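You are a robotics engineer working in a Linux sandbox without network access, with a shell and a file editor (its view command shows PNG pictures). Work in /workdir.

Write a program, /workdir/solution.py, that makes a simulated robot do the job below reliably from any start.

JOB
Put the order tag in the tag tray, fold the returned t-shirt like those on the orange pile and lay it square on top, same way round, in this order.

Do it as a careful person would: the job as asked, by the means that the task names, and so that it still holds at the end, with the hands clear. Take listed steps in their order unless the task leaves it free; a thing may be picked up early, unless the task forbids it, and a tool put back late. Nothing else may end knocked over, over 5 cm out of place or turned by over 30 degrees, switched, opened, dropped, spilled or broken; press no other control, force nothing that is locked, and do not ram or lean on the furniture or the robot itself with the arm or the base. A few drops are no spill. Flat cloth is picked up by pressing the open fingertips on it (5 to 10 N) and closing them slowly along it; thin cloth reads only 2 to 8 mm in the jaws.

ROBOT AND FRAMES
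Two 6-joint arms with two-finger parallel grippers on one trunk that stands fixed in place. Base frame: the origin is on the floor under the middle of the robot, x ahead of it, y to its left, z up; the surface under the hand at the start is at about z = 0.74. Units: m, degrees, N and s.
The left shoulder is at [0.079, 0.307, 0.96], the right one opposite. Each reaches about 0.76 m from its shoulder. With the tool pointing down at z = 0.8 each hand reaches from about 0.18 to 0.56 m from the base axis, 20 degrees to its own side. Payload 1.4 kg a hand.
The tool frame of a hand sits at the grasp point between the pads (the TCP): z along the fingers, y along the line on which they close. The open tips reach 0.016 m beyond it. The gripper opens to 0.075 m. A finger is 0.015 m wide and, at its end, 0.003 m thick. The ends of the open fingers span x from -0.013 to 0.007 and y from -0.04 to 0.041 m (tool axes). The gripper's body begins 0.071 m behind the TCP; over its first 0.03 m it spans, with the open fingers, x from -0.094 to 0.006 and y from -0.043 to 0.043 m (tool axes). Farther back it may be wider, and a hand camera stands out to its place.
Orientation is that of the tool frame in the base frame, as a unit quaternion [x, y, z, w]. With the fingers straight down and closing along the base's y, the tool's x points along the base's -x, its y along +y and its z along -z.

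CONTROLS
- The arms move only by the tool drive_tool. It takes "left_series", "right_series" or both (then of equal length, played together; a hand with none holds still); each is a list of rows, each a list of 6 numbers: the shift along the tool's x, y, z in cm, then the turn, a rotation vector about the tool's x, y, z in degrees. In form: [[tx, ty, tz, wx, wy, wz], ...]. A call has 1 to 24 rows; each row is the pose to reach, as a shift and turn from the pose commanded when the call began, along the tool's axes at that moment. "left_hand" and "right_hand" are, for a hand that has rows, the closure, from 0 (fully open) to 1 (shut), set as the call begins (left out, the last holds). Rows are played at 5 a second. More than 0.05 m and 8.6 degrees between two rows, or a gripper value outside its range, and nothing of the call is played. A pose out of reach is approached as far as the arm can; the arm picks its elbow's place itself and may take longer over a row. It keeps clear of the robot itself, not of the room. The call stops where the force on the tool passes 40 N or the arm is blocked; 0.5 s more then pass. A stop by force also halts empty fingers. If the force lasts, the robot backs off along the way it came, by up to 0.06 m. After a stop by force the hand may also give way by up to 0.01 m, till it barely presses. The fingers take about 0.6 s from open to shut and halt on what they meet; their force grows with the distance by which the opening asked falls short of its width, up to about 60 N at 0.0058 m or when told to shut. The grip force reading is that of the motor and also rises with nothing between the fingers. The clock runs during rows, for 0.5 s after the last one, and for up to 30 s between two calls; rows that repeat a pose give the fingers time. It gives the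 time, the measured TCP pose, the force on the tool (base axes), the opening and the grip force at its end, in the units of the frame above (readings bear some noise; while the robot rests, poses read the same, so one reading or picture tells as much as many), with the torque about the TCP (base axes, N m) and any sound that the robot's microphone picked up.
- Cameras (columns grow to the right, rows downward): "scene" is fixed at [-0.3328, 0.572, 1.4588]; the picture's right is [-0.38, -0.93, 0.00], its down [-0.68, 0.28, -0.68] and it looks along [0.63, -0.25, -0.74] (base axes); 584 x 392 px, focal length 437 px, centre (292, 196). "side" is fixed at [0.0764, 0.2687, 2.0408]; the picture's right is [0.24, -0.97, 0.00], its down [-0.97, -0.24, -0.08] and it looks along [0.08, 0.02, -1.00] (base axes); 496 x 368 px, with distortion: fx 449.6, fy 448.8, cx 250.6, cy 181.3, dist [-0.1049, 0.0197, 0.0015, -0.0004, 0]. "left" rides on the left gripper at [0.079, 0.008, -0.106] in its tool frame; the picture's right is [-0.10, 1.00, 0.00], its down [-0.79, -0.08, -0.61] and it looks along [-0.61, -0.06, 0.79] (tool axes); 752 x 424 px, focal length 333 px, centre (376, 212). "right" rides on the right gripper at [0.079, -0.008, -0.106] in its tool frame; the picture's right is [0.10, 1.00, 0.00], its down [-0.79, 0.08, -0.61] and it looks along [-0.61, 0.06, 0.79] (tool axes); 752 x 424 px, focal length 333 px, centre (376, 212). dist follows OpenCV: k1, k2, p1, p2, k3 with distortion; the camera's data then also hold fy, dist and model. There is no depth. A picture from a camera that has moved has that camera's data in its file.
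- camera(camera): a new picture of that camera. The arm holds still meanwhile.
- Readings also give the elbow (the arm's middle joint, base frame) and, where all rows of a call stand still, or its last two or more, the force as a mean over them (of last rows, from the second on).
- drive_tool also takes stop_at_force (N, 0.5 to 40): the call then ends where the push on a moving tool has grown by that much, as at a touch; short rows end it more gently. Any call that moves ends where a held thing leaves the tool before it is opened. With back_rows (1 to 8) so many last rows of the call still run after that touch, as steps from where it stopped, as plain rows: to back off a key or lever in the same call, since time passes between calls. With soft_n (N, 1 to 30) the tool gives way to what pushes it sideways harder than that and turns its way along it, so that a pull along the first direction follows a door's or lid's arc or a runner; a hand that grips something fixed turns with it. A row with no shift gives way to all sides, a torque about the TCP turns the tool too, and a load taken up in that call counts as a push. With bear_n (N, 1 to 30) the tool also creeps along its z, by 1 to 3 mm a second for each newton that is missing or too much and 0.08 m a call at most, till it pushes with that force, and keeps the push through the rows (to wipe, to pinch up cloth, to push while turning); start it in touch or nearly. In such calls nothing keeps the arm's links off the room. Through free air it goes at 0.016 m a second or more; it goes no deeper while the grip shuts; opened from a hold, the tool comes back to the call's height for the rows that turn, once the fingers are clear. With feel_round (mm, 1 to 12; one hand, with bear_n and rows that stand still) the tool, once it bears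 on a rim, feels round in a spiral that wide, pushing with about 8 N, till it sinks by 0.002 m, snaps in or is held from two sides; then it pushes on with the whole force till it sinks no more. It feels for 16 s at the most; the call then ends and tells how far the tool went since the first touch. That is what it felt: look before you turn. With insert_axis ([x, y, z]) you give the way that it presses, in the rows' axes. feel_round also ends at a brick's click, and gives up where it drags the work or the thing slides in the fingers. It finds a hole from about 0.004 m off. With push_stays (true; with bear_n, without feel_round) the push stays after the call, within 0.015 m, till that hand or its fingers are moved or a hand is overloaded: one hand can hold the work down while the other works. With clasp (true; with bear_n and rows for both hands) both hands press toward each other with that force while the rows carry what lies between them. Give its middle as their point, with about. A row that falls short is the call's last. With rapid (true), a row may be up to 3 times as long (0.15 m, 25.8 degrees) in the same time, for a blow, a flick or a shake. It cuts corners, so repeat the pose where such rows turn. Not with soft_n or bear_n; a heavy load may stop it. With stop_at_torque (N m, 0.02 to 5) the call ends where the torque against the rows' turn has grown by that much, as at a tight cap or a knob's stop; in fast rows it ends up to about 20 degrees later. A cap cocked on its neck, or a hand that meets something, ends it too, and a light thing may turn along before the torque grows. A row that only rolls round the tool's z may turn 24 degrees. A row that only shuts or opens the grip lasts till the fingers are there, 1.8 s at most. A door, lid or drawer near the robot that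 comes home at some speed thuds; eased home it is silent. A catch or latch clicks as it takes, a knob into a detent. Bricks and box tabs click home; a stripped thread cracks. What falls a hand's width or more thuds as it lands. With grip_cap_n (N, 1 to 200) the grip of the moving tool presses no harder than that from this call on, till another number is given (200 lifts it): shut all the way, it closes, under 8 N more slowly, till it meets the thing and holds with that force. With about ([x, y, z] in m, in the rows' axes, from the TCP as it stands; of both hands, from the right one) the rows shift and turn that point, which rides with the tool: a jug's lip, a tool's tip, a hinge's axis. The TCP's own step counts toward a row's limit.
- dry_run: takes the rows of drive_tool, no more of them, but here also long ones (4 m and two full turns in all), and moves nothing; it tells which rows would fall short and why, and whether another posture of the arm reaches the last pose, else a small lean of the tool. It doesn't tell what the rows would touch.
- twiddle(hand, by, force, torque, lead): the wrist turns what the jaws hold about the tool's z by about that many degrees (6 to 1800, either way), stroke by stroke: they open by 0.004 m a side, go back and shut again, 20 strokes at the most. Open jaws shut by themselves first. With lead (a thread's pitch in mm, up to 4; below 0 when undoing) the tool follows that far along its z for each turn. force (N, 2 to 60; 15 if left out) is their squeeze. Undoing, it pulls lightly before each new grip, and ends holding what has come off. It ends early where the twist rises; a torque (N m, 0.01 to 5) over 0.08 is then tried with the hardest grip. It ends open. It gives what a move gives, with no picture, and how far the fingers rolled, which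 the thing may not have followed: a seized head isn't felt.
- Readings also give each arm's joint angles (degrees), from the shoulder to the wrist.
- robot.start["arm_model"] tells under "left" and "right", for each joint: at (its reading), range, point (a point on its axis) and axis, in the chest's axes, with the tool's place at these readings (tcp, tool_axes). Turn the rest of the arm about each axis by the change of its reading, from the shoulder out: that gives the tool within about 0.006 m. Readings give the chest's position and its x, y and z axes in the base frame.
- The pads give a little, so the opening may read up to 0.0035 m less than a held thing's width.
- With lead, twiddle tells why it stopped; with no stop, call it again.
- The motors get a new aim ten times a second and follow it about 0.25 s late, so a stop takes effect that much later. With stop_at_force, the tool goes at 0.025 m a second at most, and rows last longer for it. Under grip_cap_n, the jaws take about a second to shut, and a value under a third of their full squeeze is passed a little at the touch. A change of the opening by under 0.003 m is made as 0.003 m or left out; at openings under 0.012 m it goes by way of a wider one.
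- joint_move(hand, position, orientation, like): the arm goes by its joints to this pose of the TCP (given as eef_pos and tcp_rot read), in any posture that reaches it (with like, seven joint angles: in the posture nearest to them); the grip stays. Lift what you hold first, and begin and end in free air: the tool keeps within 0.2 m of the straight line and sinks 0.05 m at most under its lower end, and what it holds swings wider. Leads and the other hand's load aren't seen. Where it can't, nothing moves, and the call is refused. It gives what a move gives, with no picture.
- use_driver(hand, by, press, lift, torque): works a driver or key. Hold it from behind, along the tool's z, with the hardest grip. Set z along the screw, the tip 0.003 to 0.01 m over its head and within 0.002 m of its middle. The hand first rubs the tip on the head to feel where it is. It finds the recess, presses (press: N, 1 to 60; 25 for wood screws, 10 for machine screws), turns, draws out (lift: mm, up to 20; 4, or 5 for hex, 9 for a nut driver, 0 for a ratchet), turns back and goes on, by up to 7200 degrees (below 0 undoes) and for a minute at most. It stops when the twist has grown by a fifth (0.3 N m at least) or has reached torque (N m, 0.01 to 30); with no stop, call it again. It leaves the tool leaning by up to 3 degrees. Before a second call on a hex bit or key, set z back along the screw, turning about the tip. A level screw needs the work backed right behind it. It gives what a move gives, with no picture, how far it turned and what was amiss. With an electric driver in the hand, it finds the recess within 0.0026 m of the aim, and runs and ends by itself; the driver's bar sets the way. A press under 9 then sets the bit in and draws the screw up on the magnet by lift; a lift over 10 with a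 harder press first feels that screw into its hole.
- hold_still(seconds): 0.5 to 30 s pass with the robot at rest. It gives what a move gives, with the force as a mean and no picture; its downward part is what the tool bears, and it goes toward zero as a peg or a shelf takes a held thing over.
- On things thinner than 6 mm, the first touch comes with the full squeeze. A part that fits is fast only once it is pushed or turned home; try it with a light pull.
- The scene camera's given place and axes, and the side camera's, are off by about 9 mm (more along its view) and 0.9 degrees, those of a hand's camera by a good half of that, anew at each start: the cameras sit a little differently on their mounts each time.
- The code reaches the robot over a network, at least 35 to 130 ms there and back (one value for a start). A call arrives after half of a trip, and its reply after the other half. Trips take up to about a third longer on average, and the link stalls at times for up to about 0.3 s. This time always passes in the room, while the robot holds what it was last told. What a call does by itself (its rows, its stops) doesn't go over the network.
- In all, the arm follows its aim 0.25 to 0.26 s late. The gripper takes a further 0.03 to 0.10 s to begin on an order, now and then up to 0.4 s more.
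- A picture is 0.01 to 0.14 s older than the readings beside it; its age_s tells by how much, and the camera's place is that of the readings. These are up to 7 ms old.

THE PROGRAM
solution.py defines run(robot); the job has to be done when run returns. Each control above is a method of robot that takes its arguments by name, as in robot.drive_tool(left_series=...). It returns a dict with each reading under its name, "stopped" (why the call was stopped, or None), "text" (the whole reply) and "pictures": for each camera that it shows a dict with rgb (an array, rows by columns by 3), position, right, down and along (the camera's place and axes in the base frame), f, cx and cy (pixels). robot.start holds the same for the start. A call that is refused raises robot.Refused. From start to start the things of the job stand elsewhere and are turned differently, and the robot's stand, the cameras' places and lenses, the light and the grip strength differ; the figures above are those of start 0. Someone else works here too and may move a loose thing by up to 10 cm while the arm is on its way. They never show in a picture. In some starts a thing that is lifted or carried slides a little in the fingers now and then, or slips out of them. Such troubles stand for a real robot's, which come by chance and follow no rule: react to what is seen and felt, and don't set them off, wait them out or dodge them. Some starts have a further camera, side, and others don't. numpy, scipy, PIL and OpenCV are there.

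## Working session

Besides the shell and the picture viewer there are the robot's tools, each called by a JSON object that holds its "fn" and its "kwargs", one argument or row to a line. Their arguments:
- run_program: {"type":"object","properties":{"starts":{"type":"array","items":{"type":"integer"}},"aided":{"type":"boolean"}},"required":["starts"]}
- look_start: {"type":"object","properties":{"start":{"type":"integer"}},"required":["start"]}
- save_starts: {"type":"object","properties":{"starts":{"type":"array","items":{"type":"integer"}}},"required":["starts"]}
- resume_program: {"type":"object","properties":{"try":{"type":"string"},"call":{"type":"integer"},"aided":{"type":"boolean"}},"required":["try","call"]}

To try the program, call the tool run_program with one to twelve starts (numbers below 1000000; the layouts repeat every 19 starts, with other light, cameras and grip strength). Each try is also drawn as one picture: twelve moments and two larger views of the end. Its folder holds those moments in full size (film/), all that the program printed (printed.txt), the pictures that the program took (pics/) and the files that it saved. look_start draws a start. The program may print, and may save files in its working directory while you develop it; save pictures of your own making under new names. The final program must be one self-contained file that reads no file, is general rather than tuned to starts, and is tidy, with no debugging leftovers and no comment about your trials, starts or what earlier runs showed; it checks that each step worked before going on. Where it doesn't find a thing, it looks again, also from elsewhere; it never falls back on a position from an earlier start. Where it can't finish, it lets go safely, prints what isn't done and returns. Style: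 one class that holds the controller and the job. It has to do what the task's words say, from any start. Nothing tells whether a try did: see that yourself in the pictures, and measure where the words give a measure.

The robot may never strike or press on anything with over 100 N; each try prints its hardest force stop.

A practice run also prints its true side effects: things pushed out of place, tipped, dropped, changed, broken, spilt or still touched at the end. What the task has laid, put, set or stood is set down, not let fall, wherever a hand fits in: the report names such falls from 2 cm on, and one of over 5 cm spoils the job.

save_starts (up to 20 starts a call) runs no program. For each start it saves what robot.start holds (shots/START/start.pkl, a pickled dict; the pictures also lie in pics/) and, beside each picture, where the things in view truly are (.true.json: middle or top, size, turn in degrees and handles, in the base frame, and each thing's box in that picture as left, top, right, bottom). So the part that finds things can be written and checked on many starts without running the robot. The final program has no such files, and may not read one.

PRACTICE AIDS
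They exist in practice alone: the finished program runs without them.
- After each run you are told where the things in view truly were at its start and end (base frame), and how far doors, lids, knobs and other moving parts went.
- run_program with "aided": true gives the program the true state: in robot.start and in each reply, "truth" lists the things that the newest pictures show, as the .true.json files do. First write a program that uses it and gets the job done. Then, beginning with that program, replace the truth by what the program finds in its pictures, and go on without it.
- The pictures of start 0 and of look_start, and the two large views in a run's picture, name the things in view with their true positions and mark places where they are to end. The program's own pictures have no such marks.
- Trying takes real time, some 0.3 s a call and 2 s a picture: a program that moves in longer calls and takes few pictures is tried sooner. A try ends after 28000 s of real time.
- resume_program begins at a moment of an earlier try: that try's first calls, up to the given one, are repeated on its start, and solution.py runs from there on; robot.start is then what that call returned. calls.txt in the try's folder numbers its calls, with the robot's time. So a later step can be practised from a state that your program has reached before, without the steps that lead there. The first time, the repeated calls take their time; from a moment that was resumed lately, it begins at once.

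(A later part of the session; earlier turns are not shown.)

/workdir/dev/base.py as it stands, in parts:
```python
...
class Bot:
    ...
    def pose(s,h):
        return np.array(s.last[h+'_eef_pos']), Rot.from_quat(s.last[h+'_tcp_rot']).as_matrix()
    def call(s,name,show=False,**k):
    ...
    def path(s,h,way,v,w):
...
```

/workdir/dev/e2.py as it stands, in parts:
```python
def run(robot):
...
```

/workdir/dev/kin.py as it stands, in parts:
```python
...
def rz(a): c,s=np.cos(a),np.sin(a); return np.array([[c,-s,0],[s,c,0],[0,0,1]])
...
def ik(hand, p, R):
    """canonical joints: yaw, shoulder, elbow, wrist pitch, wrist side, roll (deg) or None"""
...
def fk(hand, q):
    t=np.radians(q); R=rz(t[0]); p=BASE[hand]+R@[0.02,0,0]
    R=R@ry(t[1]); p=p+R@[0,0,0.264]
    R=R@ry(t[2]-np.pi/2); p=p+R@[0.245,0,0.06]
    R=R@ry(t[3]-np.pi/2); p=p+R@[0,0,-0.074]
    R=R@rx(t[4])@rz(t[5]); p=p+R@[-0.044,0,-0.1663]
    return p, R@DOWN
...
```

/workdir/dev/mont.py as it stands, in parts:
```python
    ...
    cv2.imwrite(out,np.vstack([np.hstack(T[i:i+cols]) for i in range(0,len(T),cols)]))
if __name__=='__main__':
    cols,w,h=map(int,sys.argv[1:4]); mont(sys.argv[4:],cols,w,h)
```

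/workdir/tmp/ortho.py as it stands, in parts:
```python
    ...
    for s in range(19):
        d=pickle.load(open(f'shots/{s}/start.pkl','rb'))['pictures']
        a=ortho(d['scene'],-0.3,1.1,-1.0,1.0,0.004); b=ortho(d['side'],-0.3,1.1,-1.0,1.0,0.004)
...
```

{"fn": "run_program", "kwargs": {
  "starts": [4,16,10],
  "aided": true
}}

```text
start 4: the program ran to its end; ended at 48 s after 47 calls; force stops 0; side effects: none; picture: runs/003_start4/film.png
truly, at the start (base frame, m): order tag middle [0.39, 0.147, 0.749], turned 71.0 degrees; tray top [0.52, 0.24, 0.744], turned -90.0 degrees; returned t-shirt middle [0.519, -0.112, 0.762], its own corners (two of the hem, then the upper outer ends) [[0.477, -0.148, 0.743], [0.522, -0.106, 0.742], [0.567, -0.164, 0.741], [0.447, -0.013, 0.742]], the middle of its top edge [0.554, -0.067, 0.742], 22% lying open; tag tray middle [0.52, 0.24, 0.757], turned -90.0 degrees
truly, at the end (base frame, m): order tag middle [0.39, 0.147, 0.749], turned 71.0 degrees; tray top [0.52, 0.24, 0.744], turned -90.0 degrees; returned t-shirt middle [0.519, -0.112, 0.762], its own corners (two of the hem, then the upper outer ends) [[0.477, -0.148, 0.743], [0.522, -0.106, 0.742], [0.567, -0.164, 0.741], [0.447, -0.013, 0.742]], the middle of its top edge [0.554, -0.067, 0.742], 22% lying open; folded orange t-shirt middle [0.552, -0.478, 0.792], turned -108.0 degrees; ear plug box middle [0.38, 0.773, 0.783], turned -88.0 degrees; folded orange t-shirt middle [0.552, -0.488, 0.771], turned -107.0 degrees; folded orange t-shirt middle [0.559, -0.482, 0.75], turned -109.0 degrees
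t0 1798154015.696471
[6] t=5.5  right p=[ 0.2853 -0.0706  1.0291] err=[-1.9 -2.6  1.9] rot=[0.1 0.2 0.1] F=[-0.8, -2.0, -2.0] w=0.075 g=0.1
[8] t=7.0  right p=[0.318  0.0704 0.9899] err=[ 1.6 -2.1  2.8] rot=[0.1 0.1 0.4] F=[-0.1, -2.5, -1.8] w=0.075 g=0.2
[10] t=8.3  right p=[0.3402 0.0335 0.9449] err=[ 1.5 -1.5  1.3] rot=[ 0.2 -0.5 -0.6] F=[-1.4, -0.9, -1.1] w=0.075 g=0.0
[12] t=11.0  right p=[ 0.3004 -0.3969  1.0021] err=[-1.1 -1.6 -1.2] rot=[-0.2 -0.1 -0.1] F=[-1.0, 0.6, -1.1] w=0.075 g=0.1
[14] t=13.1  right p=[ 0.4147 -0.2148  0.9515] err=[ 0.6 -0.4  2.6] rot=[ 0.2 -0.2  0.3] F=[-2.5, -1.5, -0.1] w=0.075 g=0.0
[16] t=14.8  right p=[ 0.3222 -0.0107  1.0234] err=[-2.6  0.8  1.1] rot=[0.4 0.2 0.2] F=[-1.7, -1.8, -1.9] w=0.075 g=0.2
[18] t=16.1  right p=[ 0.2987 -0.0179  1.014 ] err=[-1.8  0.6 -0.1] rot=[-0.4  0.  -0.3] F=[2.1, 2.4, 1.1] w=0.075 g=0.0
[20] t=18.2  right p=[ 0.3783 -0.3311  0.974 ] err=[-3.8 -0.2 -0.1] rot=[-0.1 -0.2 -0.2] F=[-1.5, 0.7, -0.7] w=0.075 g=0.1
[22] t=19.9  right p=[ 0.3033 -0.1134  0.9416] err=[-2.1  2.7  1.8] rot=[ 0.4 -0.1  0.2] F=[-2.2, -2.0, -0.9] w=0.075 g=0.0
[24] t=22.0  right p=[ 0.3334 -0.2621  0.9532] err=[ 3.3  1.8 -0.1] rot=[-0.1 -0.2 -0.6] F=[1.0, 0.2, 0.3] w=0.075 g=0.0
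[26] t=24.3  right p=[ 0.2914 -0.1693  1.0481] err=[0.2 1.8 0.2] rot=[ 0.  -0.1  0.2] F=[-2.2, -1.1, -2.5] w=0.075 g=0.0
[28] t=26.0  right p=[ 0.4452 -0.2511  0.9095] err=[-2.  -0.2  1.3] rot=[-0.2 -0.2 -0.4] F=[-3.5, 0.0, 0.1] w=0.075 g=0.0
[30] t=27.7  right p=[ 0.4071 -0.0236  0.8917] err=[0.4 0.1 2.5] rot=[ 0.1 -0.5  0. ] F=[-2.7, -2.0, -0.5] w=0.075 g=0.1
[32] t=30.8  right p=[ 0.4778 -0.1764  0.9667] err=[ 0.5 -1.7 -1.3] rot=[-0.1 -0.  -0.4] F=[-0.7, -0.2, -0.9] w=0.075 g=0.2
[35] t=37.7  left p=[0.4429 0.1352 1.0474] err=[-0.6  1.6  1.4] rot=[0.3 0.  0.5] F=[-3.5, 1.1, -2.7] w=0.075 g=0.1
[37] t=39.2  left p=[0.3572 0.2489 0.9707] err=[-2.2  0.  -1.9] rot=[0.3 0.2 0.5] F=[2.2, 0.6, 0.5] w=0.075 g=0.1
[39] t=40.5  left p=[0.4376 0.2379 1.0298] err=[-2.5  3.  -1.4] rot=[0.3 0.1 0.4] F=[-2.3, 0.2, -1.6] w=0.075 g=0.1
[41] t=42.9  left p=[0.3415 0.0842 0.9705] err=[-0.4 -1.7 -0.3] rot=[-0.3 -0.2 -0.3] F=[-1.4, 1.9, -1.7] w=0.075 g=0.1
[43] t=44.0  left p=[0.4003 0.1405 0.9676] err=[-1.4  2.9 -1.7] rot=[0.5 0.2 0.3] F=[0.8, -0.2, 0.0] w=0.075 g=0.0
[45] t=45.2  left p=[0.4309 0.1098 0.9414] err=[-2.1  1.8  2.2] rot=[ 0.4 -0.1  0.5] F=[-3.0, 1.6, -1.3] w=0.075 g=0.1
real 31.212504386901855

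start 16: the program ran to its end; ended at 46 s after 47 calls; force stops 0; side effects: none; picture: runs/003_start16/film.png
truly, at the start (base frame, m): order tag middle [0.368, 0.208, 0.749], turned 31.0 degrees; tray top [0.52, 0.24, 0.744], turned -90.0 degrees; returned t-shirt middle [0.528, -0.106, 0.762], its own corners (two of the hem, then the upper outer ends) [[0.482, -0.136, 0.743], [0.531, -0.099, 0.742], [0.57, -0.162, 0.741], [0.468, 0.001, 0.742]], the middle of its top edge [0.568, -0.064, 0.742], 22% lying open; tag tray middle [0.52, 0.24, 0.757], turned -90.0 degrees; folded orange t-shirt middle [0.461, -0.491, 0.792], turned -69.0 degrees; folded orange t-shirt middle [0.467, -0.498, 0.771], turned -68.0 degrees; folded orange t-shirt middle [0.47, -0.488, 0.75], turned -71.0 degrees
truly, at the end (base frame, m): order tag middle [0.368, 0.208, 0.749], turned 31.0 degrees; tray top [0.52, 0.24, 0.744], turned -90.0 degrees; returned t-shirt middle [0.528, -0.106, 0.762], its own corners (two of the hem, then the upper outer ends) [[0.482, -0.136, 0.743], [0.531, -0.099, 0.742], [0.57, -0.162, 0.741], [0.468, 0.001, 0.742]], the middle of its top edge [0.568, -0.064, 0.742], 22% lying open; folded orange t-shirt middle [0.461, -0.491, 0.792], turned -69.0 degrees; folded orange t-shirt middle [0.467, -0.498, 0.771], turned -68.0 degrees; folded orange t-shirt middle [0.47, -0.488, 0.75], turned -71.0 degrees
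t0 1798154016.6547132
[6] t=5.2  right p=[ 0.285  -0.069   1.0282] err=[-2.2 -1.   1. ] rot=[-0.   0.4  0.4] F=[-1.2, -2.0, -1.2] w=0.075 g=0.0
[8] t=6.6  right p=[0.315  0.0738 0.9869] err=[-1.4  1.3 -0.2] rot=[0.3 0.  0.3] F=[-0.9, -2.4, -2.2] w=0.075 g=0.1
[10] t=7.8  right p=[0.3406 0.0359 0.9452] err=[1.9 0.9 1.6] rot=[ 0.2 -0.2 -0.5] F=[-2.4, -2.9, -1.6] w=0.075 g=0.1
[12] t=10.4  right p=[ 0.3015 -0.3922  1.0025] err=[ 0.   3.1 -0.8] rot=[-0.2  0.2 -0.2] F=[-1.6, 0.0, -0.8] w=0.075 g=0.0
[14] t=12.5  right p=[ 0.4148 -0.2122  0.9496] err=[0.7 2.2 0.7] rot=[ 0.4 -0.3  0.3] F=[-2.3, -0.4, -0.9] w=0.075 g=0.1
[16] t=14.1  right p=[ 0.3242 -0.0132  1.0203] err=[-0.6 -1.7 -2. ] rot=[0.2 0.1 0.4] F=[-1.6, -2.0, -1.2] w=0.075 g=0.2
[18] t=15.1  right p=[ 0.3012 -0.0213  1.0115] err=[ 0.7 -2.8 -2.6] rot=[-0.1 -0.1 -0.5] F=[1.8, 1.5, 1.4] w=0.075 g=0.0
[20] t=17.1  right p=[ 0.3835 -0.3307  0.9753] err=[1.4 0.2 1.2] rot=[-0.3 -0.4 -0.3] F=[-0.7, 0.4, -1.0] w=0.075 g=0.0
[22] t=18.8  right p=[ 0.3053 -0.1154  0.9405] err=[-0.1  0.7  0.7] rot=[0.2 0.1 0.1] F=[-0.9, -2.1, -1.2] w=0.075 g=0.1
[24] t=20.6  right p=[ 0.3302 -0.2631  0.9531] err=[ 0.1  0.8 -0.2] rot=[-0.1 -0.1 -0.5] F=[-1.0, -0.1, -1.4] w=0.075 g=0.0
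[26] t=22.8  right p=[ 0.2917 -0.1706  1.0475] err=[ 0.5  0.5 -0.4] rot=[0.5 0.1 0.4] F=[-1.4, -0.4, -1.7] w=0.075 g=0.1
[28] t=24.4  right p=[ 0.4483 -0.2518  0.9103] err=[ 1.1 -0.9  2.1] rot=[-0.  -0.4 -0.4] F=[-3.1, 0.0, -0.2] w=0.075 g=0.1
[30] t=26.2  right p=[ 0.4074 -0.0212  0.8909] err=[0.7 2.5 1.7] rot=[ 0.1 -0.4  0.2] F=[-3.8, -0.7, -0.8] w=0.075 g=0.0
[32] t=29.2  right p=[ 0.4793 -0.1741  0.9671] err=[ 2.   0.6 -0.9] rot=[-0.4 -0.  -0.5] F=[-2.8, 0.1, -1.6] w=0.075 g=0.0
[35] t=36.0  left p=[0.442  0.1325 1.0487] err=[-1.5 -1.1  2.7] rot=[ 0.1 -0.2  0.1] F=[-4.0, 1.0, -2.0] w=0.075 g=0.1
[37] t=37.4  left p=[0.3604 0.2479 0.9724] err=[ 1.  -1.  -0.2] rot=[0.4 0.5 0.2] F=[1.5, 0.2, -0.6] w=0.075 g=0.0
[39] t=38.8  left p=[0.4401 0.234  1.0308] err=[-0.  -0.9 -0.4] rot=[ 0.4 -0.2  0.4] F=[-3.0, -1.0, -1.4] w=0.075 g=0.1
[41] t=41.1  left p=[0.3421 0.0864 0.9705] err=[ 0.2  0.5 -0.3] rot=[-0.3 -0.4 -0.3] F=[-0.5, 0.5, 0.0] w=0.075 g=0.1
[43] t=42.1  left p=[0.4007 0.1389 0.9666] err=[-1.   1.3 -2.7] rot=[0.3 0.3 0.3] F=[2.3, -1.7, 0.8] w=0.075 g=0.1
[45] t=43.3  left p=[0.4333 0.108  0.9382] err=[ 0.3 -0.  -1. ] rot=[ 0.  -0.4  0.3] F=[-3.0, 1.6, -0.9] w=0.075 g=0.1
real 31.59066939353943

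start 10: the program ran to its end; ended at 47 s after 47 calls; force stops 0; side effects: none; picture: runs/003_start10/film.png
truly, at the start (base frame, m): order tag middle [0.348, 0.186, 0.749], turned 33.0 degrees; tray top [0.52, 0.34, 0.744], turned -90.0 degrees; returned t-shirt middle [0.501, 0.033, 0.762], its own corners (two of the hem, then the upper outer ends) [[0.448, 0.017, 0.743], [0.506, 0.038, 0.742], [0.524, -0.033, 0.741], [0.475, 0.153, 0.742]], the middle of its top edge [0.552, 0.061, 0.742], 22% lying open; tag tray middle [0.52, 0.34, 0.757], turned -90.0 degrees; folded orange t-shirt middle [0.549, -0.314, 0.792], turned -63.0 degrees; folded orange t-shirt middle [0.555, -0.323, 0.771], turned -62.0 degrees; folded orange t-shirt middle [0.557, -0.315, 0.75], turned -65.0 degrees
truly, at the end (base frame, m): order tag middle [0.348, 0.186, 0.749], turned 33.0 degrees; tray top [0.52, 0.34, 0.744], turned -90.0 degrees; returned t-shirt middle [0.501, 0.033, 0.762], its own corners (two of the hem, then the upper outer ends) [[0.448, 0.017, 0.743], [0.506, 0.038, 0.742], [0.524, -0.033, 0.741], [0.475, 0.153, 0.742]], the middle of its top edge [0.552, 0.061, 0.742], 22% lying open; folded orange t-shirt middle [0.549, -0.314, 0.792], turned -63.0 degrees; tag tray middle [0.52, 0.34, 0.757], turned -90.0 degrees; folded orange t-shirt middle [0.555, -0.323, 0.771], turned -62.0 degrees
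t0 1798154015.2388144
[6] t=5.6  right p=[ 0.2837 -0.069   1.0277] err=[-3.5 -1.   0.5] rot=[0.  0.2 0. ] F=[-0.3, -0.8, -0.9] w=0.075 g=0.1
[8] t=7.0  right p=[0.3162 0.0737 0.9875] err=[-0.2  1.2  0.4] rot=[0.1 0.3 0.5] F=[-1.0, -4.0, -1.5] w=0.075 g=0.1
[10] t=8.3  right p=[0.3387 0.0358 0.9443] err=[0.  0.8 0.7] rot=[-0.  -0.2 -0.3] F=[-1.4, -2.4, -0.8] w=0.075 g=0.1
[12] t=10.9  right p=[ 0.3011 -0.3959  1.0029] err=[-0.4 -0.6 -0.4] rot=[-0.2 -0.  -0.4] F=[-0.1, 0.4, -0.6] w=0.075 g=0.0
[14] t=13.0  right p=[ 0.4136 -0.2146  0.9502] err=[-0.5 -0.2  1.3] rot=[0.4 0.  0.4] F=[-2.4, -0.4, -1.1] w=0.075 g=0.1
[16] t=14.6  right p=[ 0.3245 -0.013   1.0247] err=[-0.3 -1.5  2.4] rot=[0.3 0.1 0.2] F=[-0.9, -3.0, -0.3] w=0.075 g=0.0
[18] t=15.7  right p=[ 0.3015 -0.0201  1.0142] err=[ 1.  -1.6  0.1] rot=[-0.3 -0.2 -0. ] F=[1.6, 1.3, 0.5] w=0.075 g=0.1
[20] t=17.7  right p=[ 0.3823 -0.3302  0.9755] err=[0.2 0.7 1.4] rot=[-0.1 -0.1 -0.3] F=[-2.9, 1.7, -0.6] w=0.075 g=0.1
[22] t=19.5  right p=[ 0.3081 -0.1141  0.9406] err=[2.7 2.  0.8] rot=[ 0.5 -0.2  0.2] F=[1.4, 0.4, 0.4] w=0.075 g=0.0
[24] t=21.3  right p=[ 0.331  -0.2648  0.9535] err=[ 0.9 -0.9  0.2] rot=[-0.2 -0.1 -0.4] F=[1.7, 0.4, 1.3] w=0.075 g=0.0
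[26] t=23.6  right p=[ 0.2908 -0.1709  1.0485] err=[-0.4  0.2  0.6] rot=[ 0.3 -0.   0.4] F=[-0.9, -1.4, -1.7] w=0.075 g=0.1
[28] t=25.2  right p=[ 0.4454 -0.2506  0.9069] err=[-1.8  0.3 -1.3] rot=[-0.3 -0.2 -0.4] F=[-2.0, -0.1, -0.1] w=0.075 g=0.0
[30] t=26.9  right p=[ 0.4067 -0.0267  0.8884] err=[-0.  -3.  -0.8] rot=[ 0.  -0.4  0.4] F=[-3.0, -1.8, 0.6] w=0.075 g=0.2
[32] t=30.0  right p=[ 0.4784 -0.1756  0.9655] err=[ 1.1 -0.9 -2.5] rot=[-0.3  0.3 -0.5] F=[-0.8, -0.3, -1.4] w=0.075 g=0.0
[35] t=36.8  left p=[0.442  0.1344 1.0457] err=[-1.5  0.8 -0.3] rot=[ 0.2 -0.   0.4] F=[2.9, -0.9, 1.4] w=0.075 g=0.0
[37] t=38.3  left p=[0.3598 0.2479 0.9706] err=[ 0.4 -1.  -2. ] rot=[0.4 0.3 0.4] F=[1.6, -0.2, 0.4] w=0.075 g=0.2
[39] t=39.5  left p=[0.4384 0.2358 1.0301] err=[-1.7  0.9 -1.1] rot=[0.3 0.  0.2] F=[-0.6, -0.7, -0.1] w=0.075 g=0.1
[41] t=41.8  left p=[0.3432 0.086  0.971 ] err=[1.3 0.1 0.2] rot=[-0.4 -0.3 -0.3] F=[-1.3, 1.0, -0.8] w=0.075 g=0.0
[43] t=42.8  left p=[0.4012 0.1404 0.9674] err=[-0.5  2.8 -1.9] rot=[ 0.3  0.1 -0. ] F=[2.0, -2.1, 0.8] w=0.075 g=0.0
[45] t=44.1  left p=[0.433  0.1098 0.9398] err=[0.  1.8 0.6] rot=[ 0.2 -0.   0.5] F=[-2.4, 2.0, -0.4] w=0.075 g=0.0
real 30.22583270072937
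```

```bash
cd /workdir; grep -h "t0\|real" runs/00[345]*/printed.txt
```

```text
t0 1798154015.2388144
real 30.22583270072937
t0 1798154016.6547132
real 31.59066939353943
t0 1798154015.696471
real 31.212504386901855
```

```bash
cd /workdir; cat > dev/tools.py <<'E'
import sys; sys.path.insert(0,'/workdir/dev')
import pickle, json, glob, numpy as np, cv2
from kin import *
np.set_printoptions(precision=4,suppress=True,linewidth=200)
def proj(c,P):
    d=np.asarray(P)-np.array(c['position']); x=d@np.array(c['right']); y=d@np.array(c['down']); z=d@np.array(c['along'])
    x=x/z;y=y/z
    if c.get('dist') is not None:
        k1,k2,p1,p2,k3=c['dist']; r2=x*x+y*y; k=1+k1*r2+k2*r2**2+k3*r2**3
        x,y=x*k+2*p1*x*y+p2*(r2+2*x*x), y*k+p1*(r2+2*y*y)+2*p2*x*y
    return c['f']*x+c['cx'], c.get('fy',c['f'])*y+c['cy'], z
def ortho(c,x0,x1,y0,y1,res,z=0.74,im=None):
    xs=np.arange(x1,x0,-res); ys=np.arange(y1,y0,-res)
    X,Y=np.meshgrid(xs,ys,indexing='ij'); P=np.stack([X,Y,np.full_like(X,z)],-1)
    u,v,w=proj(c,P); u[w<0]=-1
    return cv2.remap(c['rgb'] if im is None else im,u.astype('f4'),v.astype('f4'),cv2.INTER_LINEAR)
def rect(t,z=None):
    a=np.radians(t['yaw']); s=t['size']; c=np.array(t['centre'])
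    return np.array([c+rz(a)@[i*s[0]/2,j*s[1]/2,s[2]/2 if z is None else z] for i,j in((1,1),(1,-1),(-1,-1),(-1,1))])
def grid(T,cols):
    T=list(T)
    while len(T)%cols: T.append(0*T[0])
    return np.vstack([np.hstack(T[i:i+cols]) for i in range(0,len(T),cols)])
E
python3 - <<'E'
import sys; sys.path.insert(0,'/workdir/dev')
from tools import *
fs=sorted(glob.glob('runs/003_start16/p*_right.pkl'))[:6]
T=[]
for f in fs:
    p,rd,tr=pickle.load(open(f,'rb'))
    im=p['rgb'][:,:,::-1].copy()
    for t in tr:
        if 'size' in t and len(t['size'])==3:
            u,v,_=proj(p,rect(t)); cv2.polylines(im,[np.int32(np.c_[u,v])],True,(255,0,255),1)
    T.append(cv2.resize(im,None,fx=.66,fy=.66,interpolation=cv2.INTER_AREA))
A=grid(T,3)
T=[]
for f in fs[:3]:
    p,rd,tr=pickle.load(open(f,'rb'))
    g=np.log(p['rgb'].astype('f4').mean(-1)+1)
    o=ortho(p,0.2,0.9,-0.5,0.492,0.002,im=g)
    h=cv2.GaussianBlur(o,(0,0),1.5)-cv2.GaussianBlur(o,(0,0),8)
    T.append(cv2.cvtColor(np.clip(128+h*6000,0,255).astype('u1'),cv2.COLOR_GRAY2BGR)[:,:496])
B=grid(T,3)
cv2.imwrite('tmp/m.png',np.vstack([A[:,:1488],B]))
E
```

```text
(no output)
```

View /workdir/tmp/m.png

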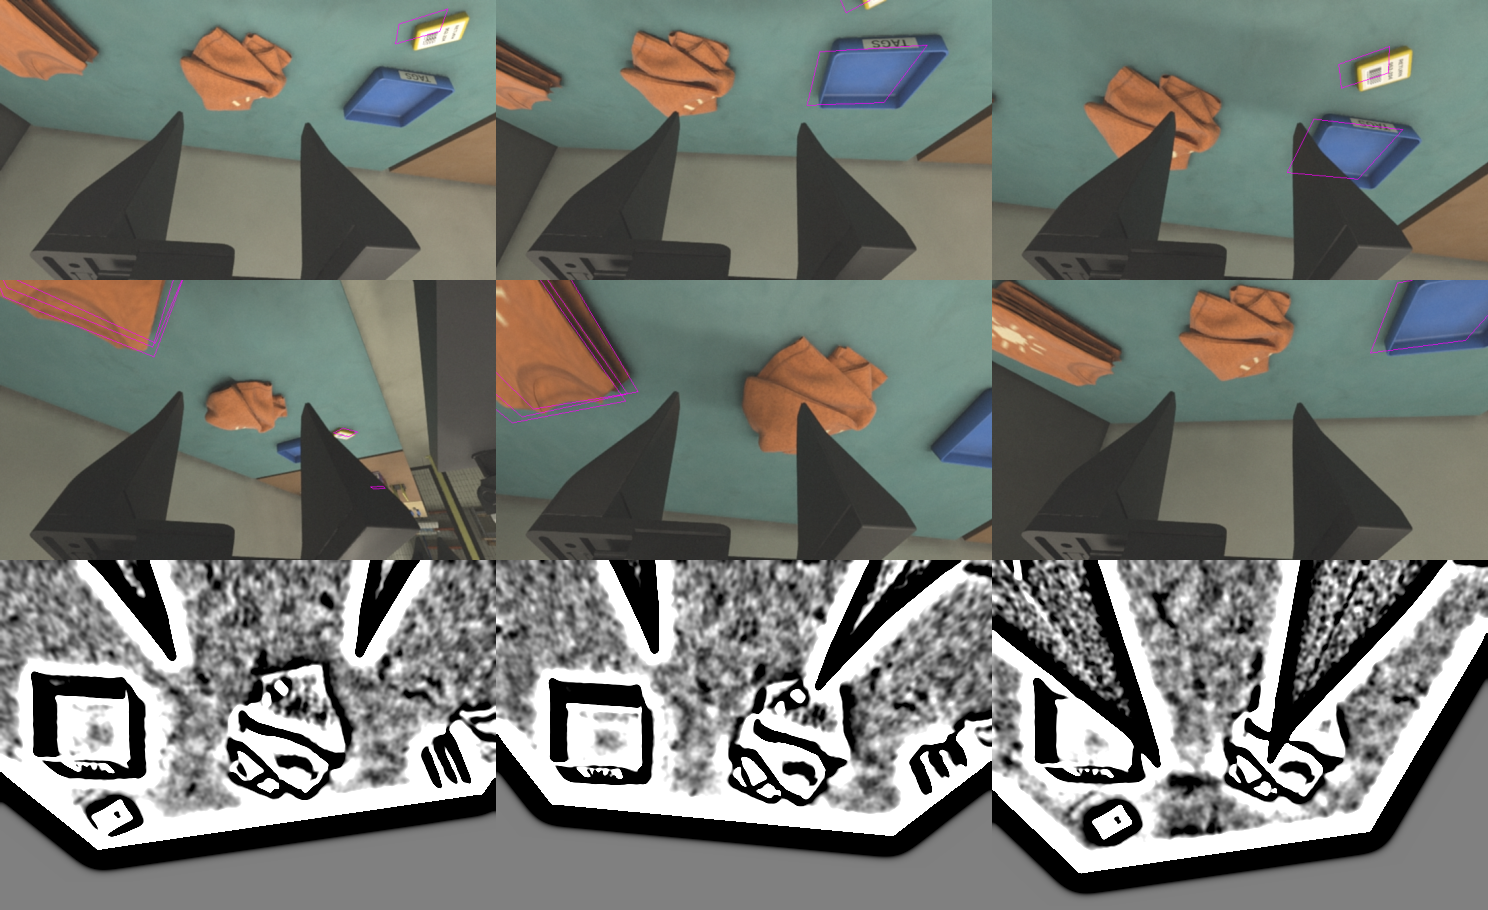

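```bash
cd /workdir; python3 - <<'E'
import sys; sys.path.insert(0,'/workdir/dev')
from tools import *
H=np.zeros((400,400)); st=[]
for s in range(19):
    d=pickle.load(open(f'shots/{s}/start.pkl','rb'))['pictures']
    for c,p in d.items():
        im=cv2.GaussianBlur(p['rgb'].astype('f4'),(0,0),1.2)+4
        a=np.log(im[...,0]/im[...,1]); b=np.log(im[...,2]/im[...,1])
        m=im.max(-1)>50
        H+=np.histogram2d(b[m],a[m],400,[[-1.2,1.2],[-1.2,1.2]])[0]
        t=(a<-0.15)&(abs(b)<0.2)&m; o=(a>0.35)&(b<-0.25)&m; bl=(b>0.3)&m
        st.append([np.median(x[k]) if k.sum()>50 else np.nan for k in (t,o,bl) for x in (a,b,im[...,1])])
st=np.array(st); print(np.nanmin(st,0)); print(np.nanmedian(st,0)); print(np.nanmax(st,0))
im=cv2.applyColorMap(np.uint8(np.log1p(H)/np.log1p(H.max())*255),cv2.COLORMAP_TURBO)
im=cv2.resize(im,None,fx=2,fy=2)
for v in np.arange(-1,1.01,0.2):
    k=int((v+1.2)/2.4*800); cv2.line(im,(k,0),(k,800),(90,90,90)); cv2.line(im,(0,k),(800,k),(90,90,90)); cv2.putText(im,'%.1f'%v,(k,12),0,.4,(255,255,255)); cv2.putText(im,'%.1f'%v,(0,k),0,.4,(255,255,255))
p=cv2.imread('runs/003_start16/pics/'+sorted(__import__('os').listdir('runs/003_start16/pics'))[19])
p=pickle.load(open(sorted(glob.glob('runs/003_start16/p*_right.pkl'))[1],'rb'))[0]['rgb'][:,:,::-1]
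q=cv2.resize(p[0:200,450:750],(800,533),interpolation=cv2.INTER_CUBIC)
q=np.vstack([q,np.zeros((267,800,3),'u1')])
cv2.imwrite('tmp/m.png',np.hstack([im,q]))
E
```

```text
[-0.3099 -0.0693 88.3882  0.3531 -0.5112 72.2285 -0.3201  0.3055 59.9751]
[ -0.2282  -0.0208 127.7093   0.3966  -0.3464 108.0489  -0.2388   0.3501 104.534 ]
[ -0.1614   0.0245 159.3867   0.4526  -0.2996 134.1465   0.1152   0.4111 138.9666]
```

View /workdir/tmp/m.png

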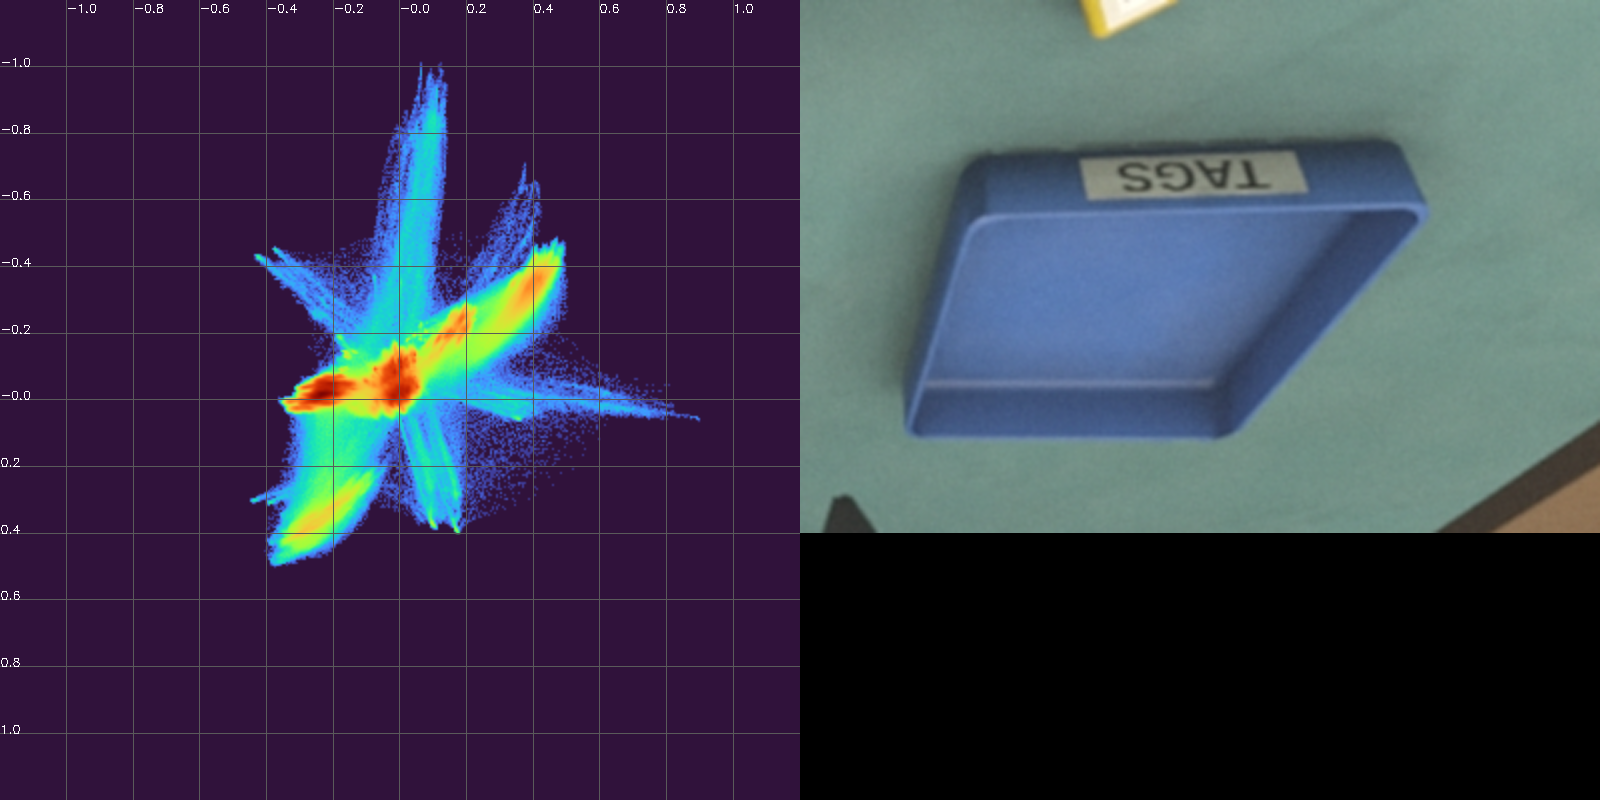

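```bash
cd /workdir; cat > dev/cal0.py <<'E'
from tools import *
from scipy.optimize import least_squares
from scipy.spatial import ConvexHull
def labels(rgb):
    im=cv2.GaussianBlur(rgb.astype('f4'),(0,0),1.0)+4
    a=np.log(im[...,0]/im[...,1]); b=np.log(im[...,2]/im[...,1])
    t=(a<-0.13)&(abs(b)<0.15)&(im[...,1]>60)
    a0,b0=np.median(a[t]),np.median(b[t])
    L=np.zeros(a.shape,'u1')
    L[(a<a0*0.5)&(abs(b-b0)<0.2)]=1
    L[(b-b0>0.17)&(a<0.0)]=2
    L[(a>0.1)&(b<-0.1)]=5
    L[(a>0.29)&(b<-0.15)&(b>-0.6)]=3
    L[(b<-0.33)&(a<0.2)&(a>-0.15)&(im[...,1]>110)]=4
    return L
def contour(m):
    cs,_=cv2.findContours(m.astype('u1'),cv2.RETR_EXTERNAL,cv2.CHAIN_APPROX_NONE)
    return [c[:,0].astype(float) for c in cs]
def feats(p):
    L=labels(p['rgb']); H,W=L.shape; out={}
    teal=cv2.morphologyEx((L==1).astype('u1'),cv2.MORPH_OPEN,np.ones((5,5)))
    dteal=cv2.distanceTransform(1-teal,cv2.DIST_L2,3)
    dark=(p['rgb'].max(-1)<85)&(L==0)
    dark=cv2.morphologyEx(dark.astype('u1'),cv2.MORPH_OPEN,np.ones((3,3)))
    n,cc=cv2.connectedComponents(dark); fing=np.isin(cc,[k for k in np.unique(cc[-3:,250:500]) if k]); fing[:160]=0
    dfing=cv2.distanceTransform((~fing).astype('u1'),cv2.DIST_L2,3)
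    def good(c):
        i=c.astype(int); return (c[:,0]>2)&(c[:,0]<W-3)&(c[:,1]>2)&(c[:,1]<H-3)&(dfing[i[:,1],i[:,0]]>6)
    for name,k,amin in(('tray',2,300),('tag',4,40)):
        cs=[c for c in contour(cv2.morphologyEx((L==k).astype('u1'),cv2.MORPH_CLOSE,np.ones((5,5)))) if len(c)>20]
        cs=[c[good(c)&(dteal[c[:,1].astype(int),c[:,0].astype(int)]<4)] for c in cs]
        cs=[c for c in cs if len(c)>25]
        if cs: out[name]=max(cs,key=len)[::3]
    obj=cv2.dilate(np.isin(L,(2,3,4)).astype('u1'),np.ones((13,13)))
    cs=[c for c in contour(teal) if len(c)>200]
    c=np.vstack(cs); i=c.astype(int); out['edge']=c[good(c)&(obj[i[:,1],i[:,0]]==0)][::6]
    return out
def sd(poly,pts):
    e=ConvexHull(poly).equations; return (pts@e[:,:2].T+e[:,2]).max(1)
def rr(t,z,sx,sy,r):
    a=np.radians(np.arange(0,360,22.5)+11.25); P=np.c_[np.sign(np.cos(a))*(sx/2-r)+r*np.cos(a)/np.cos(.196),np.sign(np.sin(a))*(sy/2-r)+r*np.sin(a)/np.cos(.196),0*a]
    return P@rz(np.radians(t['yaw'])).T+[*t['centre'][:2],z]
def resid(c,F,obj,edges):
    r=[]
    for k in('tray','tag'):
        if k in F:
            u,v,w=proj(c,obj[k]); r.append(sd(np.c_[u,v],F[k])+0.5 if (w>0.02).all() else 0*F[k][:,0]+20)
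    e=F['edge']; D=np.c_[(e[:,0]-c['cx'])/c['f'],(e[:,1]-c['cy'])/c['f'],np.ones(len(e))]@np.array([c['right'],c['down'],c['along']])
    R=[]
    for P,d in edges:
        n=np.cross(P-c['position'],d); n/=np.linalg.norm(n); R.append(D@n*c['f']/np.hypot(n@c['right'],n@c['down']))
    R=np.array(R); r.append(R[abs(R).argmin(0),np.arange(len(e))])
    return np.concatenate(r)
def load(run,h):
    out=[];tr={}
    for f in sorted(glob.glob(f'{run}/p*.pkl')):
        p,rd,t=pickle.load(open(f,'rb'))
        for x in t: tr[x['name']]=x
        if f.endswith(h+'.pkl'): out.append((p,rd,feats(p)))
    obj={'tray':np.vstack([rr(tr['tag tray'],z,.15,.14,.01) for z in(.74,.775)]),'tag':np.vstack([rr(tr['order tag'],z,.04,.062,.002) for z in(.74,.758)])}
    return out,obj
def moved(p,R,t):
    c=dict(p); c['position']=p['position']+t
    for k in('right','down','along'): c[k]=R@p[k]
    return c
def edges(e): return [(np.array([e[0],0,.74]),[0,1,0]),(np.array([e[1],0,.74]),[0,1,0]),(np.array([0,e[2],.74]),[1,0,0]),(np.array([0,e[3],.74]),[1,0,0])]
if __name__=='__main__':
  for run,e0 in(('runs/003_start16',[0.22,0.92,0.5,-0.8]),('runs/003_start4',[0.22,0.92,0.5,-0.8]),('runs/003_start10',[0.22,0.92,0.6,-0.7])):
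    for h in('right','left'):
        D,obj=load(run,h)
        def cams(x):
            C=[]
            for p,rd,F in D:
                q=ik(h,rd[h+'_eef_pos'],Rot.from_quat(rd[h+'_tcp_rot']).as_matrix())
                p0,R0=fk(h,q); p1,R1=fk(h,q+x[:6])
                dR=R1@Rot.from_rotvec(x[6:9],degrees=True).as_matrix()@R0.T
                c=moved(p,dR,0); c['position']=p1+R1@(R0.T@(p['position']-p0)+x[9:12]/1000); C.append(c)
            return C
        def f(x):
            return np.concatenate([resid(c,d[2],obj,edges(x[12:16])) for c,d in zip(cams(x),D)]+[x[:6]/3,x[6:9]/0.5,x[9:12]/4,(x[12:16]-e0)/0.02])
        x=np.r_[np.zeros(12),e0]
        for fs in(15,5,1.5): x=least_squares(f,x,loss='cauchy',f_scale=fs,x_scale=[1]*9+[3]*3+[.01]*4,max_nfev=15).x
        print(run,h,np.round(x,3))
        print('  med',np.round([np.median(abs(resid(c,d[2],obj,edges(x[12:16])))) for c,d in zip(cams(x),D)],1))
        for (p,rd,F),c in list(zip(D,cams(x)))[:4]:
            q=ik(h,rd[h+'_eef_pos'],Rot.from_quat(rd[h+'_tcp_rot']).as_matrix()); print('   dp',np.round((fk(h,q+x[:6])[0]-fk(h,q)[0])*1000,1),end='')
        print()
        pickle.dump((x,cams(x)),open(f'tmp/cal_{run[5:]}_{h}.pkl','wb'))
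E
time python3 dev/cal0.py
```

```text
runs/003_start16 right [-0.477  0.835  0.761  1.151 -1.492 -0.099  0.205 -0.075  0.081  0.587  1.503 -6.088  0.222  0.925  0.5   -0.825]
  med [0.6 0.7 1.6 0.8 0.9 0.5 0.7 0.5 0.9 0.9 0.5 3.3 0.8 1.8]
   dp [ 0.8 -9.8 -8.3]   dp [  3.2 -10.4  -9.2]   dp [  0.6 -11.1  -9.2]   dp [-9.3 -2.6 -7.7]
runs/003_start16 left [ 0.059  0.258 -0.43  -0.314  0.366 -0.975  0.264 -0.448  0.284  3.972 -2.52  -3.583  0.226  0.922  0.496 -0.812]
  med [0.2 0.6 0.6 0.6 0.4 0.5]
   dp [3.9 0.6 0.3]   dp [4.1 1.4 0.8]   dp [3.9 1.5 0.4]   dp [ 3.6 -0.1  0.7]
runs/003_start4 right [-0.792  1.689 -0.343  2.013 -1.9   -2.444 -0.163 -1.286 -0.233  4.165 -4.137 -9.2    0.222  0.917  0.495 -0.826]
  med [0.9 0.7 1.7 1.4 0.6 0.7 1.2 0.7 1.5 1.  0.7 3.5 1.6 1.3]
   dp [ 3.7 -9.1 -7.6]   dp [  6.7 -10.5 -10.6]   dp [  3.3 -11.6 -10.7]   dp [-10.7  -4.1  -6.4]
runs/003_start4 left [ 0.588 -0.877 -3.361  0.554 -1.777  0.259  0.005  0.286  0.004 11.831 -9.086  6.217  0.22   0.914  0.495 -0.421]
  med [0.9 0.9 1.2 0.9 0.7 0.6]
   dp [ 3.1 -2.3 22. ]   dp [11.2 -3.2 21.7]   dp [ 6.4 -1.3 23.4]   dp [ 8.  -8.1 21.5]
runs/003_start10 right [ 0.131  0.974  1.094 -0.529 -1.275  3.267 -0.169  0.283  0.125 -3.437 -5.306 -9.306  0.225  0.919  0.599 -0.717]
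  med [0.8 0.7 1.3 1.3 0.7 0.3 0.9 1.8 1.4 0.6 0.7 3.  1.9 1. ]
   dp [ 2.  -4.9 -9.6]   dp [  1.4  -4.6 -11.4]   dp [  0.7  -6.  -11.9]   dp [-0.8 -3.8 -9.5]
runs/003_start10 left [  0.226   0.525  -1.508  -0.488  -0.606  -0.912  -0.526  -0.33    0.125 -11.562  -8.444   7.832   0.231   0.918   0.6    -0.258]
  med [0.7 0.4 0.5 0.3 0.5 0.3]
   dp [ 6.8 -2.3  3.9]   dp [ 9.4 -1.1  5.3]   dp [ 8.1 -0.3  4.9]   dp [ 6.8 -4.8  4.4]
real	0m9.:00s
user	0m17.378s
sys	0m0.340s
```

```bash
cd /workdir; cat > dev/cal1.py <<'E'
from cal0 import *
def torq(q):
    t=np.radians(q); e=0.264*np.sin(t[1]); a=t[1]+t[2]-np.pi/2; f=0.245*np.cos(a)+0.06*np.sin(a); b=a+t[3]-np.pi/2
    g=-(0.074+0.06*np.cos(t[4]))*np.sin(b)
    return np.array([0,(1.4*e+f+0.6*g)/.5,(f+0.6*g)/.25,g/.13,-np.sin(t[4])*np.cos(b),0])
for run in('runs/003_start16','runs/003_start4','runs/003_start10'):
    h='right'; D,obj=load(run,h); x0=pickle.load(open(f'tmp/cal_{run[5:]}_{h}.pkl','rb'))[0]
    Q=[ik(h,rd[h+'_eef_pos'],Rot.from_quat(rd[h+'_tcp_rot']).as_matrix()) for p,rd,F in D]
    log=pickle.load(open(run+'/log.pkl','rb'))
    S=[]
    for i,(n,k,r,c) in enumerate(log):
        if n=='camera' and k['camera']==h:
            rows=log[i-1][1][h+'_series']; p,R=log[i-2][3][h]
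            qq=[ik(h,p+R@np.array(w[:3])/100,R@Rot.from_rotvec(w[3:],degrees=True).as_matrix()) for w in [[0]*6]+rows]
            S.append(np.clip((qq[-1]-qq[max(0,len(qq)-3)])/1.0,-1,1))
    for mode in('off','sag','back','both'):
        def dq(x,i): return x[:6]+(x[16:22]*torq(Q[i]) if mode in('sag','both') else 0)+(x[22:28]*S[i] if mode in('back','both') else 0)
        def cams(x):
            C=[]
            for i,(p,rd,F) in enumerate(D):
                q=Q[i]; p0,R0=fk(h,q); p1,R1=fk(h,q+dq(x,i))
                dR=R1@Rot.from_rotvec(x[6:9],degrees=True).as_matrix()@R0.T
                c=moved(p,dR,0); c['position']=p1+R1@(R0.T@(p['position']-p0)+x[9:12]/1000); C.append(c)
            return C
        def f(x): return np.concatenate([resid(c,d[2],obj,edges(x[12:16])) for c,d in zip(cams(x),D)]+[x[:6]/3*5,x[6:9]/0.5*5,x[9:12]/4*5,(x[12:16]-x0[12:16])/0.02,x[16:]*3])
        x=np.r_[x0,np.zeros(12)]
        for fs in(4,1.5): x=least_squares(f,x,loss='cauchy',f_scale=fs,x_scale=[1]*9+[3]*3+[.01]*4+[1]*12,max_nfev=20).x
        print(run,mode,'off',np.round(x[:6],2),'cam',np.round(x[6:12],1),'sag',np.round(x[16:22],2),'back',np.round(x[22:],2))
        print('  med',np.round([np.median(abs(resid(c,d[2],obj,edges(x[12:16])))) for c,d in zip(cams(x),D)],1),'dp',np.round(np.mean([(fk(h,q+dq(x,i))[0]-fk(h,q)[0])*1000 for i,q in enumerate(Q)],0),1))
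E
time python3 dev/cal1.py
```

```text
runs/003_start16 off off [-0.47  0.83  0.75  1.17 -1.49 -0.19] cam [ 0.2 -0.1 -0.   0.4  1.2 -6.1] sag [0. 0. 0. 0. 0. 0.] back [0. 0. 0. 0. 0. 0.]
  med [0.6 0.7 1.6 0.8 0.9 0.5 0.7 0.5 0.9 0.8 0.5 3.2 0.8 1.9] dp [-3.4 -8.8 -8.4]
runs/003_start16 sag off [-0.22  0.96 -4.35  1.92 -1.5  -0.18] cam [ 0.2 -0.   0.  -0.9 -1.3 -2.8] sag [0.   0.26 3.76 0.4  0.04 0.  ] back [0. 0. 0. 0. 0. 0.]
  med [0.6 0.6 1.3 0.6 0.7 0.4 0.5 0.9 1.  0.5 0.5 2.6 0.7 0.7] dp [-3.1 -7.2 -5.4]
runs/003_start16 back off [-0.41  0.64  0.85  1.28 -1.51 -0.19] cam [ 0.2 -0.1 -0.  -0.9  1.2 -4. ] sag [ 0.  0.  0. -0. -0.  0.] back [ 0.03  0.01  0.12 -0.04 -0.04 -0.15]
  med [0.5 0.5 0.7 1.  0.8 0.4 0.7 0.6 0.8 1.  0.6 2.3 0.8 1.2] dp [-4.  -8.9 -7.4]
runs/003_start16 both off [-0.2   0.81 -0.18  1.35 -1.54 -0.16] cam [ 0.1 -0.1  0.  -1.3 -1.4 -1.9] sag [ 0.    0.15  0.31  1.61 -0.14  0.  ] back [ 0.06  0.08  0.15 -0.   -0.07 -0.06]
  med [0.4 0.5 0.8 0.5 0.4 0.4 0.6 0.9 0.7 0.5 0.7 1.3 0.6 0.5] dp [-3.3 -7.4 -6.2]
runs/003_start4 off off [-0.79  1.67 -0.31  1.99 -1.9  -2.21] cam [-0.1 -1.3  0.   4.2 -3.5 -9.2] sag [0. 0. 0. 0. 0. 0.] back [0. 0. 0. 0. 0. 0.]
  med [0.9 0.7 1.7 1.3 0.6 0.7 1.2 0.7 1.5 1.  0.7 3.6 1.5 1.4] dp [-1.5 -9.7 -8.6]
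runs/003_start4 sag off [-0.55  2.01 -7.66  2.78 -1.89 -2.11] cam [-0.2 -1.2  0.   3.6 -8.2 -6.1] sag [ 0.    0.18  5.8  -0.43 -0.19  0.  ] back [0. 0. 0. 0. 0. 0.]
  med [0.7 0.8 1.6 0.6 0.8 0.5 0.9 1.1 1.1 0.5 0.8 2.6 0.8 0.6] dp [-0.4 -7.8 -5.9]
runs/003_start4 back off [-0.65  1.54 -0.56  2.38 -1.92 -2.26] cam [-0.1 -1.3  0.   3.7 -4.1 -5.8] sag [-0.  0. -0. -0.  0.  0.] back [-0.   -0.03  0.1  -0.06 -0.06 -0.14]
  med [0.8 0.8 1.2 1.3 0.6 0.6 1.  0.9 1.3 1.  0.8 2.9 1.3 0.8] dp [-2.  -9.3 -6.4]
runs/003_start4 both off [-0.52  2.08 -4.45  2.33 -1.92 -2.12] cam [-0.3 -1.2  0.   3.8 -8.4 -5.9] sag [-0.    0.    3.05  0.24 -0.59  0.  ] back [-0.02  0.05  0.14 -0.   -0.1  -0.08]
  med [0.7 0.8 1.  0.5 0.4 0.5 0.8 0.9 1.  0.5 0.8 1.8 1.  0.6] dp [ 0.1 -7.6 -6.7]
runs/003_start10 off off [ 0.13  0.97  1.   -0.44 -1.27  3.14] cam [-0.2  0.3  0.  -3.2 -5.4 -8.9] sag [0. 0. 0. 0. 0. 0.] back [0. 0. 0. 0. 0. 0.]
  med [0.8 0.7 1.3 1.3 0.7 0.3 0.9 1.8 1.4 0.5 0.7 3.  1.9 1. ] dp [ -0.2  -5.1 -10.1]
runs/003_start10 sag off [ 0.3   0.01 -6.03  0.91 -1.24  3.15] cam [ 0.1  0.   0.  -3.5 -5.2 -2.9] sag [ 0.    0.6   5.89 -0.46  0.84  0.  ] back [0. 0. 0. 0. 0. 0.]
  med [0.7 0.5 1.5 0.7 1.  0.2 0.7 1.4 1.2 0.5 0.6 3.7 1.7 0.5] dp [-2.6 -5.1 -3.8]
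runs/003_start10 back off [ 0.27  0.73  1.24 -0.55 -1.29  3.19] cam [-0.1  0.2  0.  -3.3 -6.5 -8.1] sag [-0. -0. -0.  0. -0. -0.] back [-0.13  0.04  0.17 -0.02 -0.1  -0.23]
  med [0.7 0.5 0.9 1.3 1.  0.3 0.7 1.2 1.  0.5 0.7 2.5 1.  0.6] dp [-0.4 -4.7 -9.4]
runs/003_start10 both off [ 0.22  0.09 -4.58  0.48 -1.26  3.28] cam [ 0.1  0.1  0.  -2.3 -5.9 -4.3] sag [-0.    0.47  4.8  -0.24  0.47 -0.  ] back [-0.03  0.1   0.16  0.01 -0.07 -0.1 ]
  med [0.6 0.4 0.8 0.8 1.2 0.4 0.5 1.3 0.9 0.5 0.5 3.3 0.6 0.4] dp [-1.6 -5.4 -4.8]
real	0m23.044s
user	0m37.970s
sys	0m0.283s
```

```bash
cd /workdir; python3 - <<'E'
import sys; sys.path.insert(0,'/workdir/dev')
from tools import *
x,C=pickle.load(open('tmp/cal_003_start16_right.pkl','rb'))
own=np.array([[0.482, -0.136, 0.743], [0.531, -0.099, 0.742], [0.57, -0.162, 0.741], [0.468, 0.001, 0.742],[0.568, -0.064, 0.742]])
T=[]
for i in (1,4,8,9,11,12):
    c=C[i]; o=ortho(c,0.39,0.67,-0.25,0.03,0.0005,z=0.75)[:,:,::-1].copy()
    for k,p in enumerate(own):
        u,v=int((0.03-p[1])/.0005),int((0.67-p[0])/.0005); cv2.circle(o,(u,v),4,(255,0,255),1); cv2.putText(o,str(k),(u+5,v),0,.6,(255,255,0))
    T.append(o[:560,:560])
cv2.imwrite('tmp/m.png',grid(T,3))
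E
```

```text
(no output)
```

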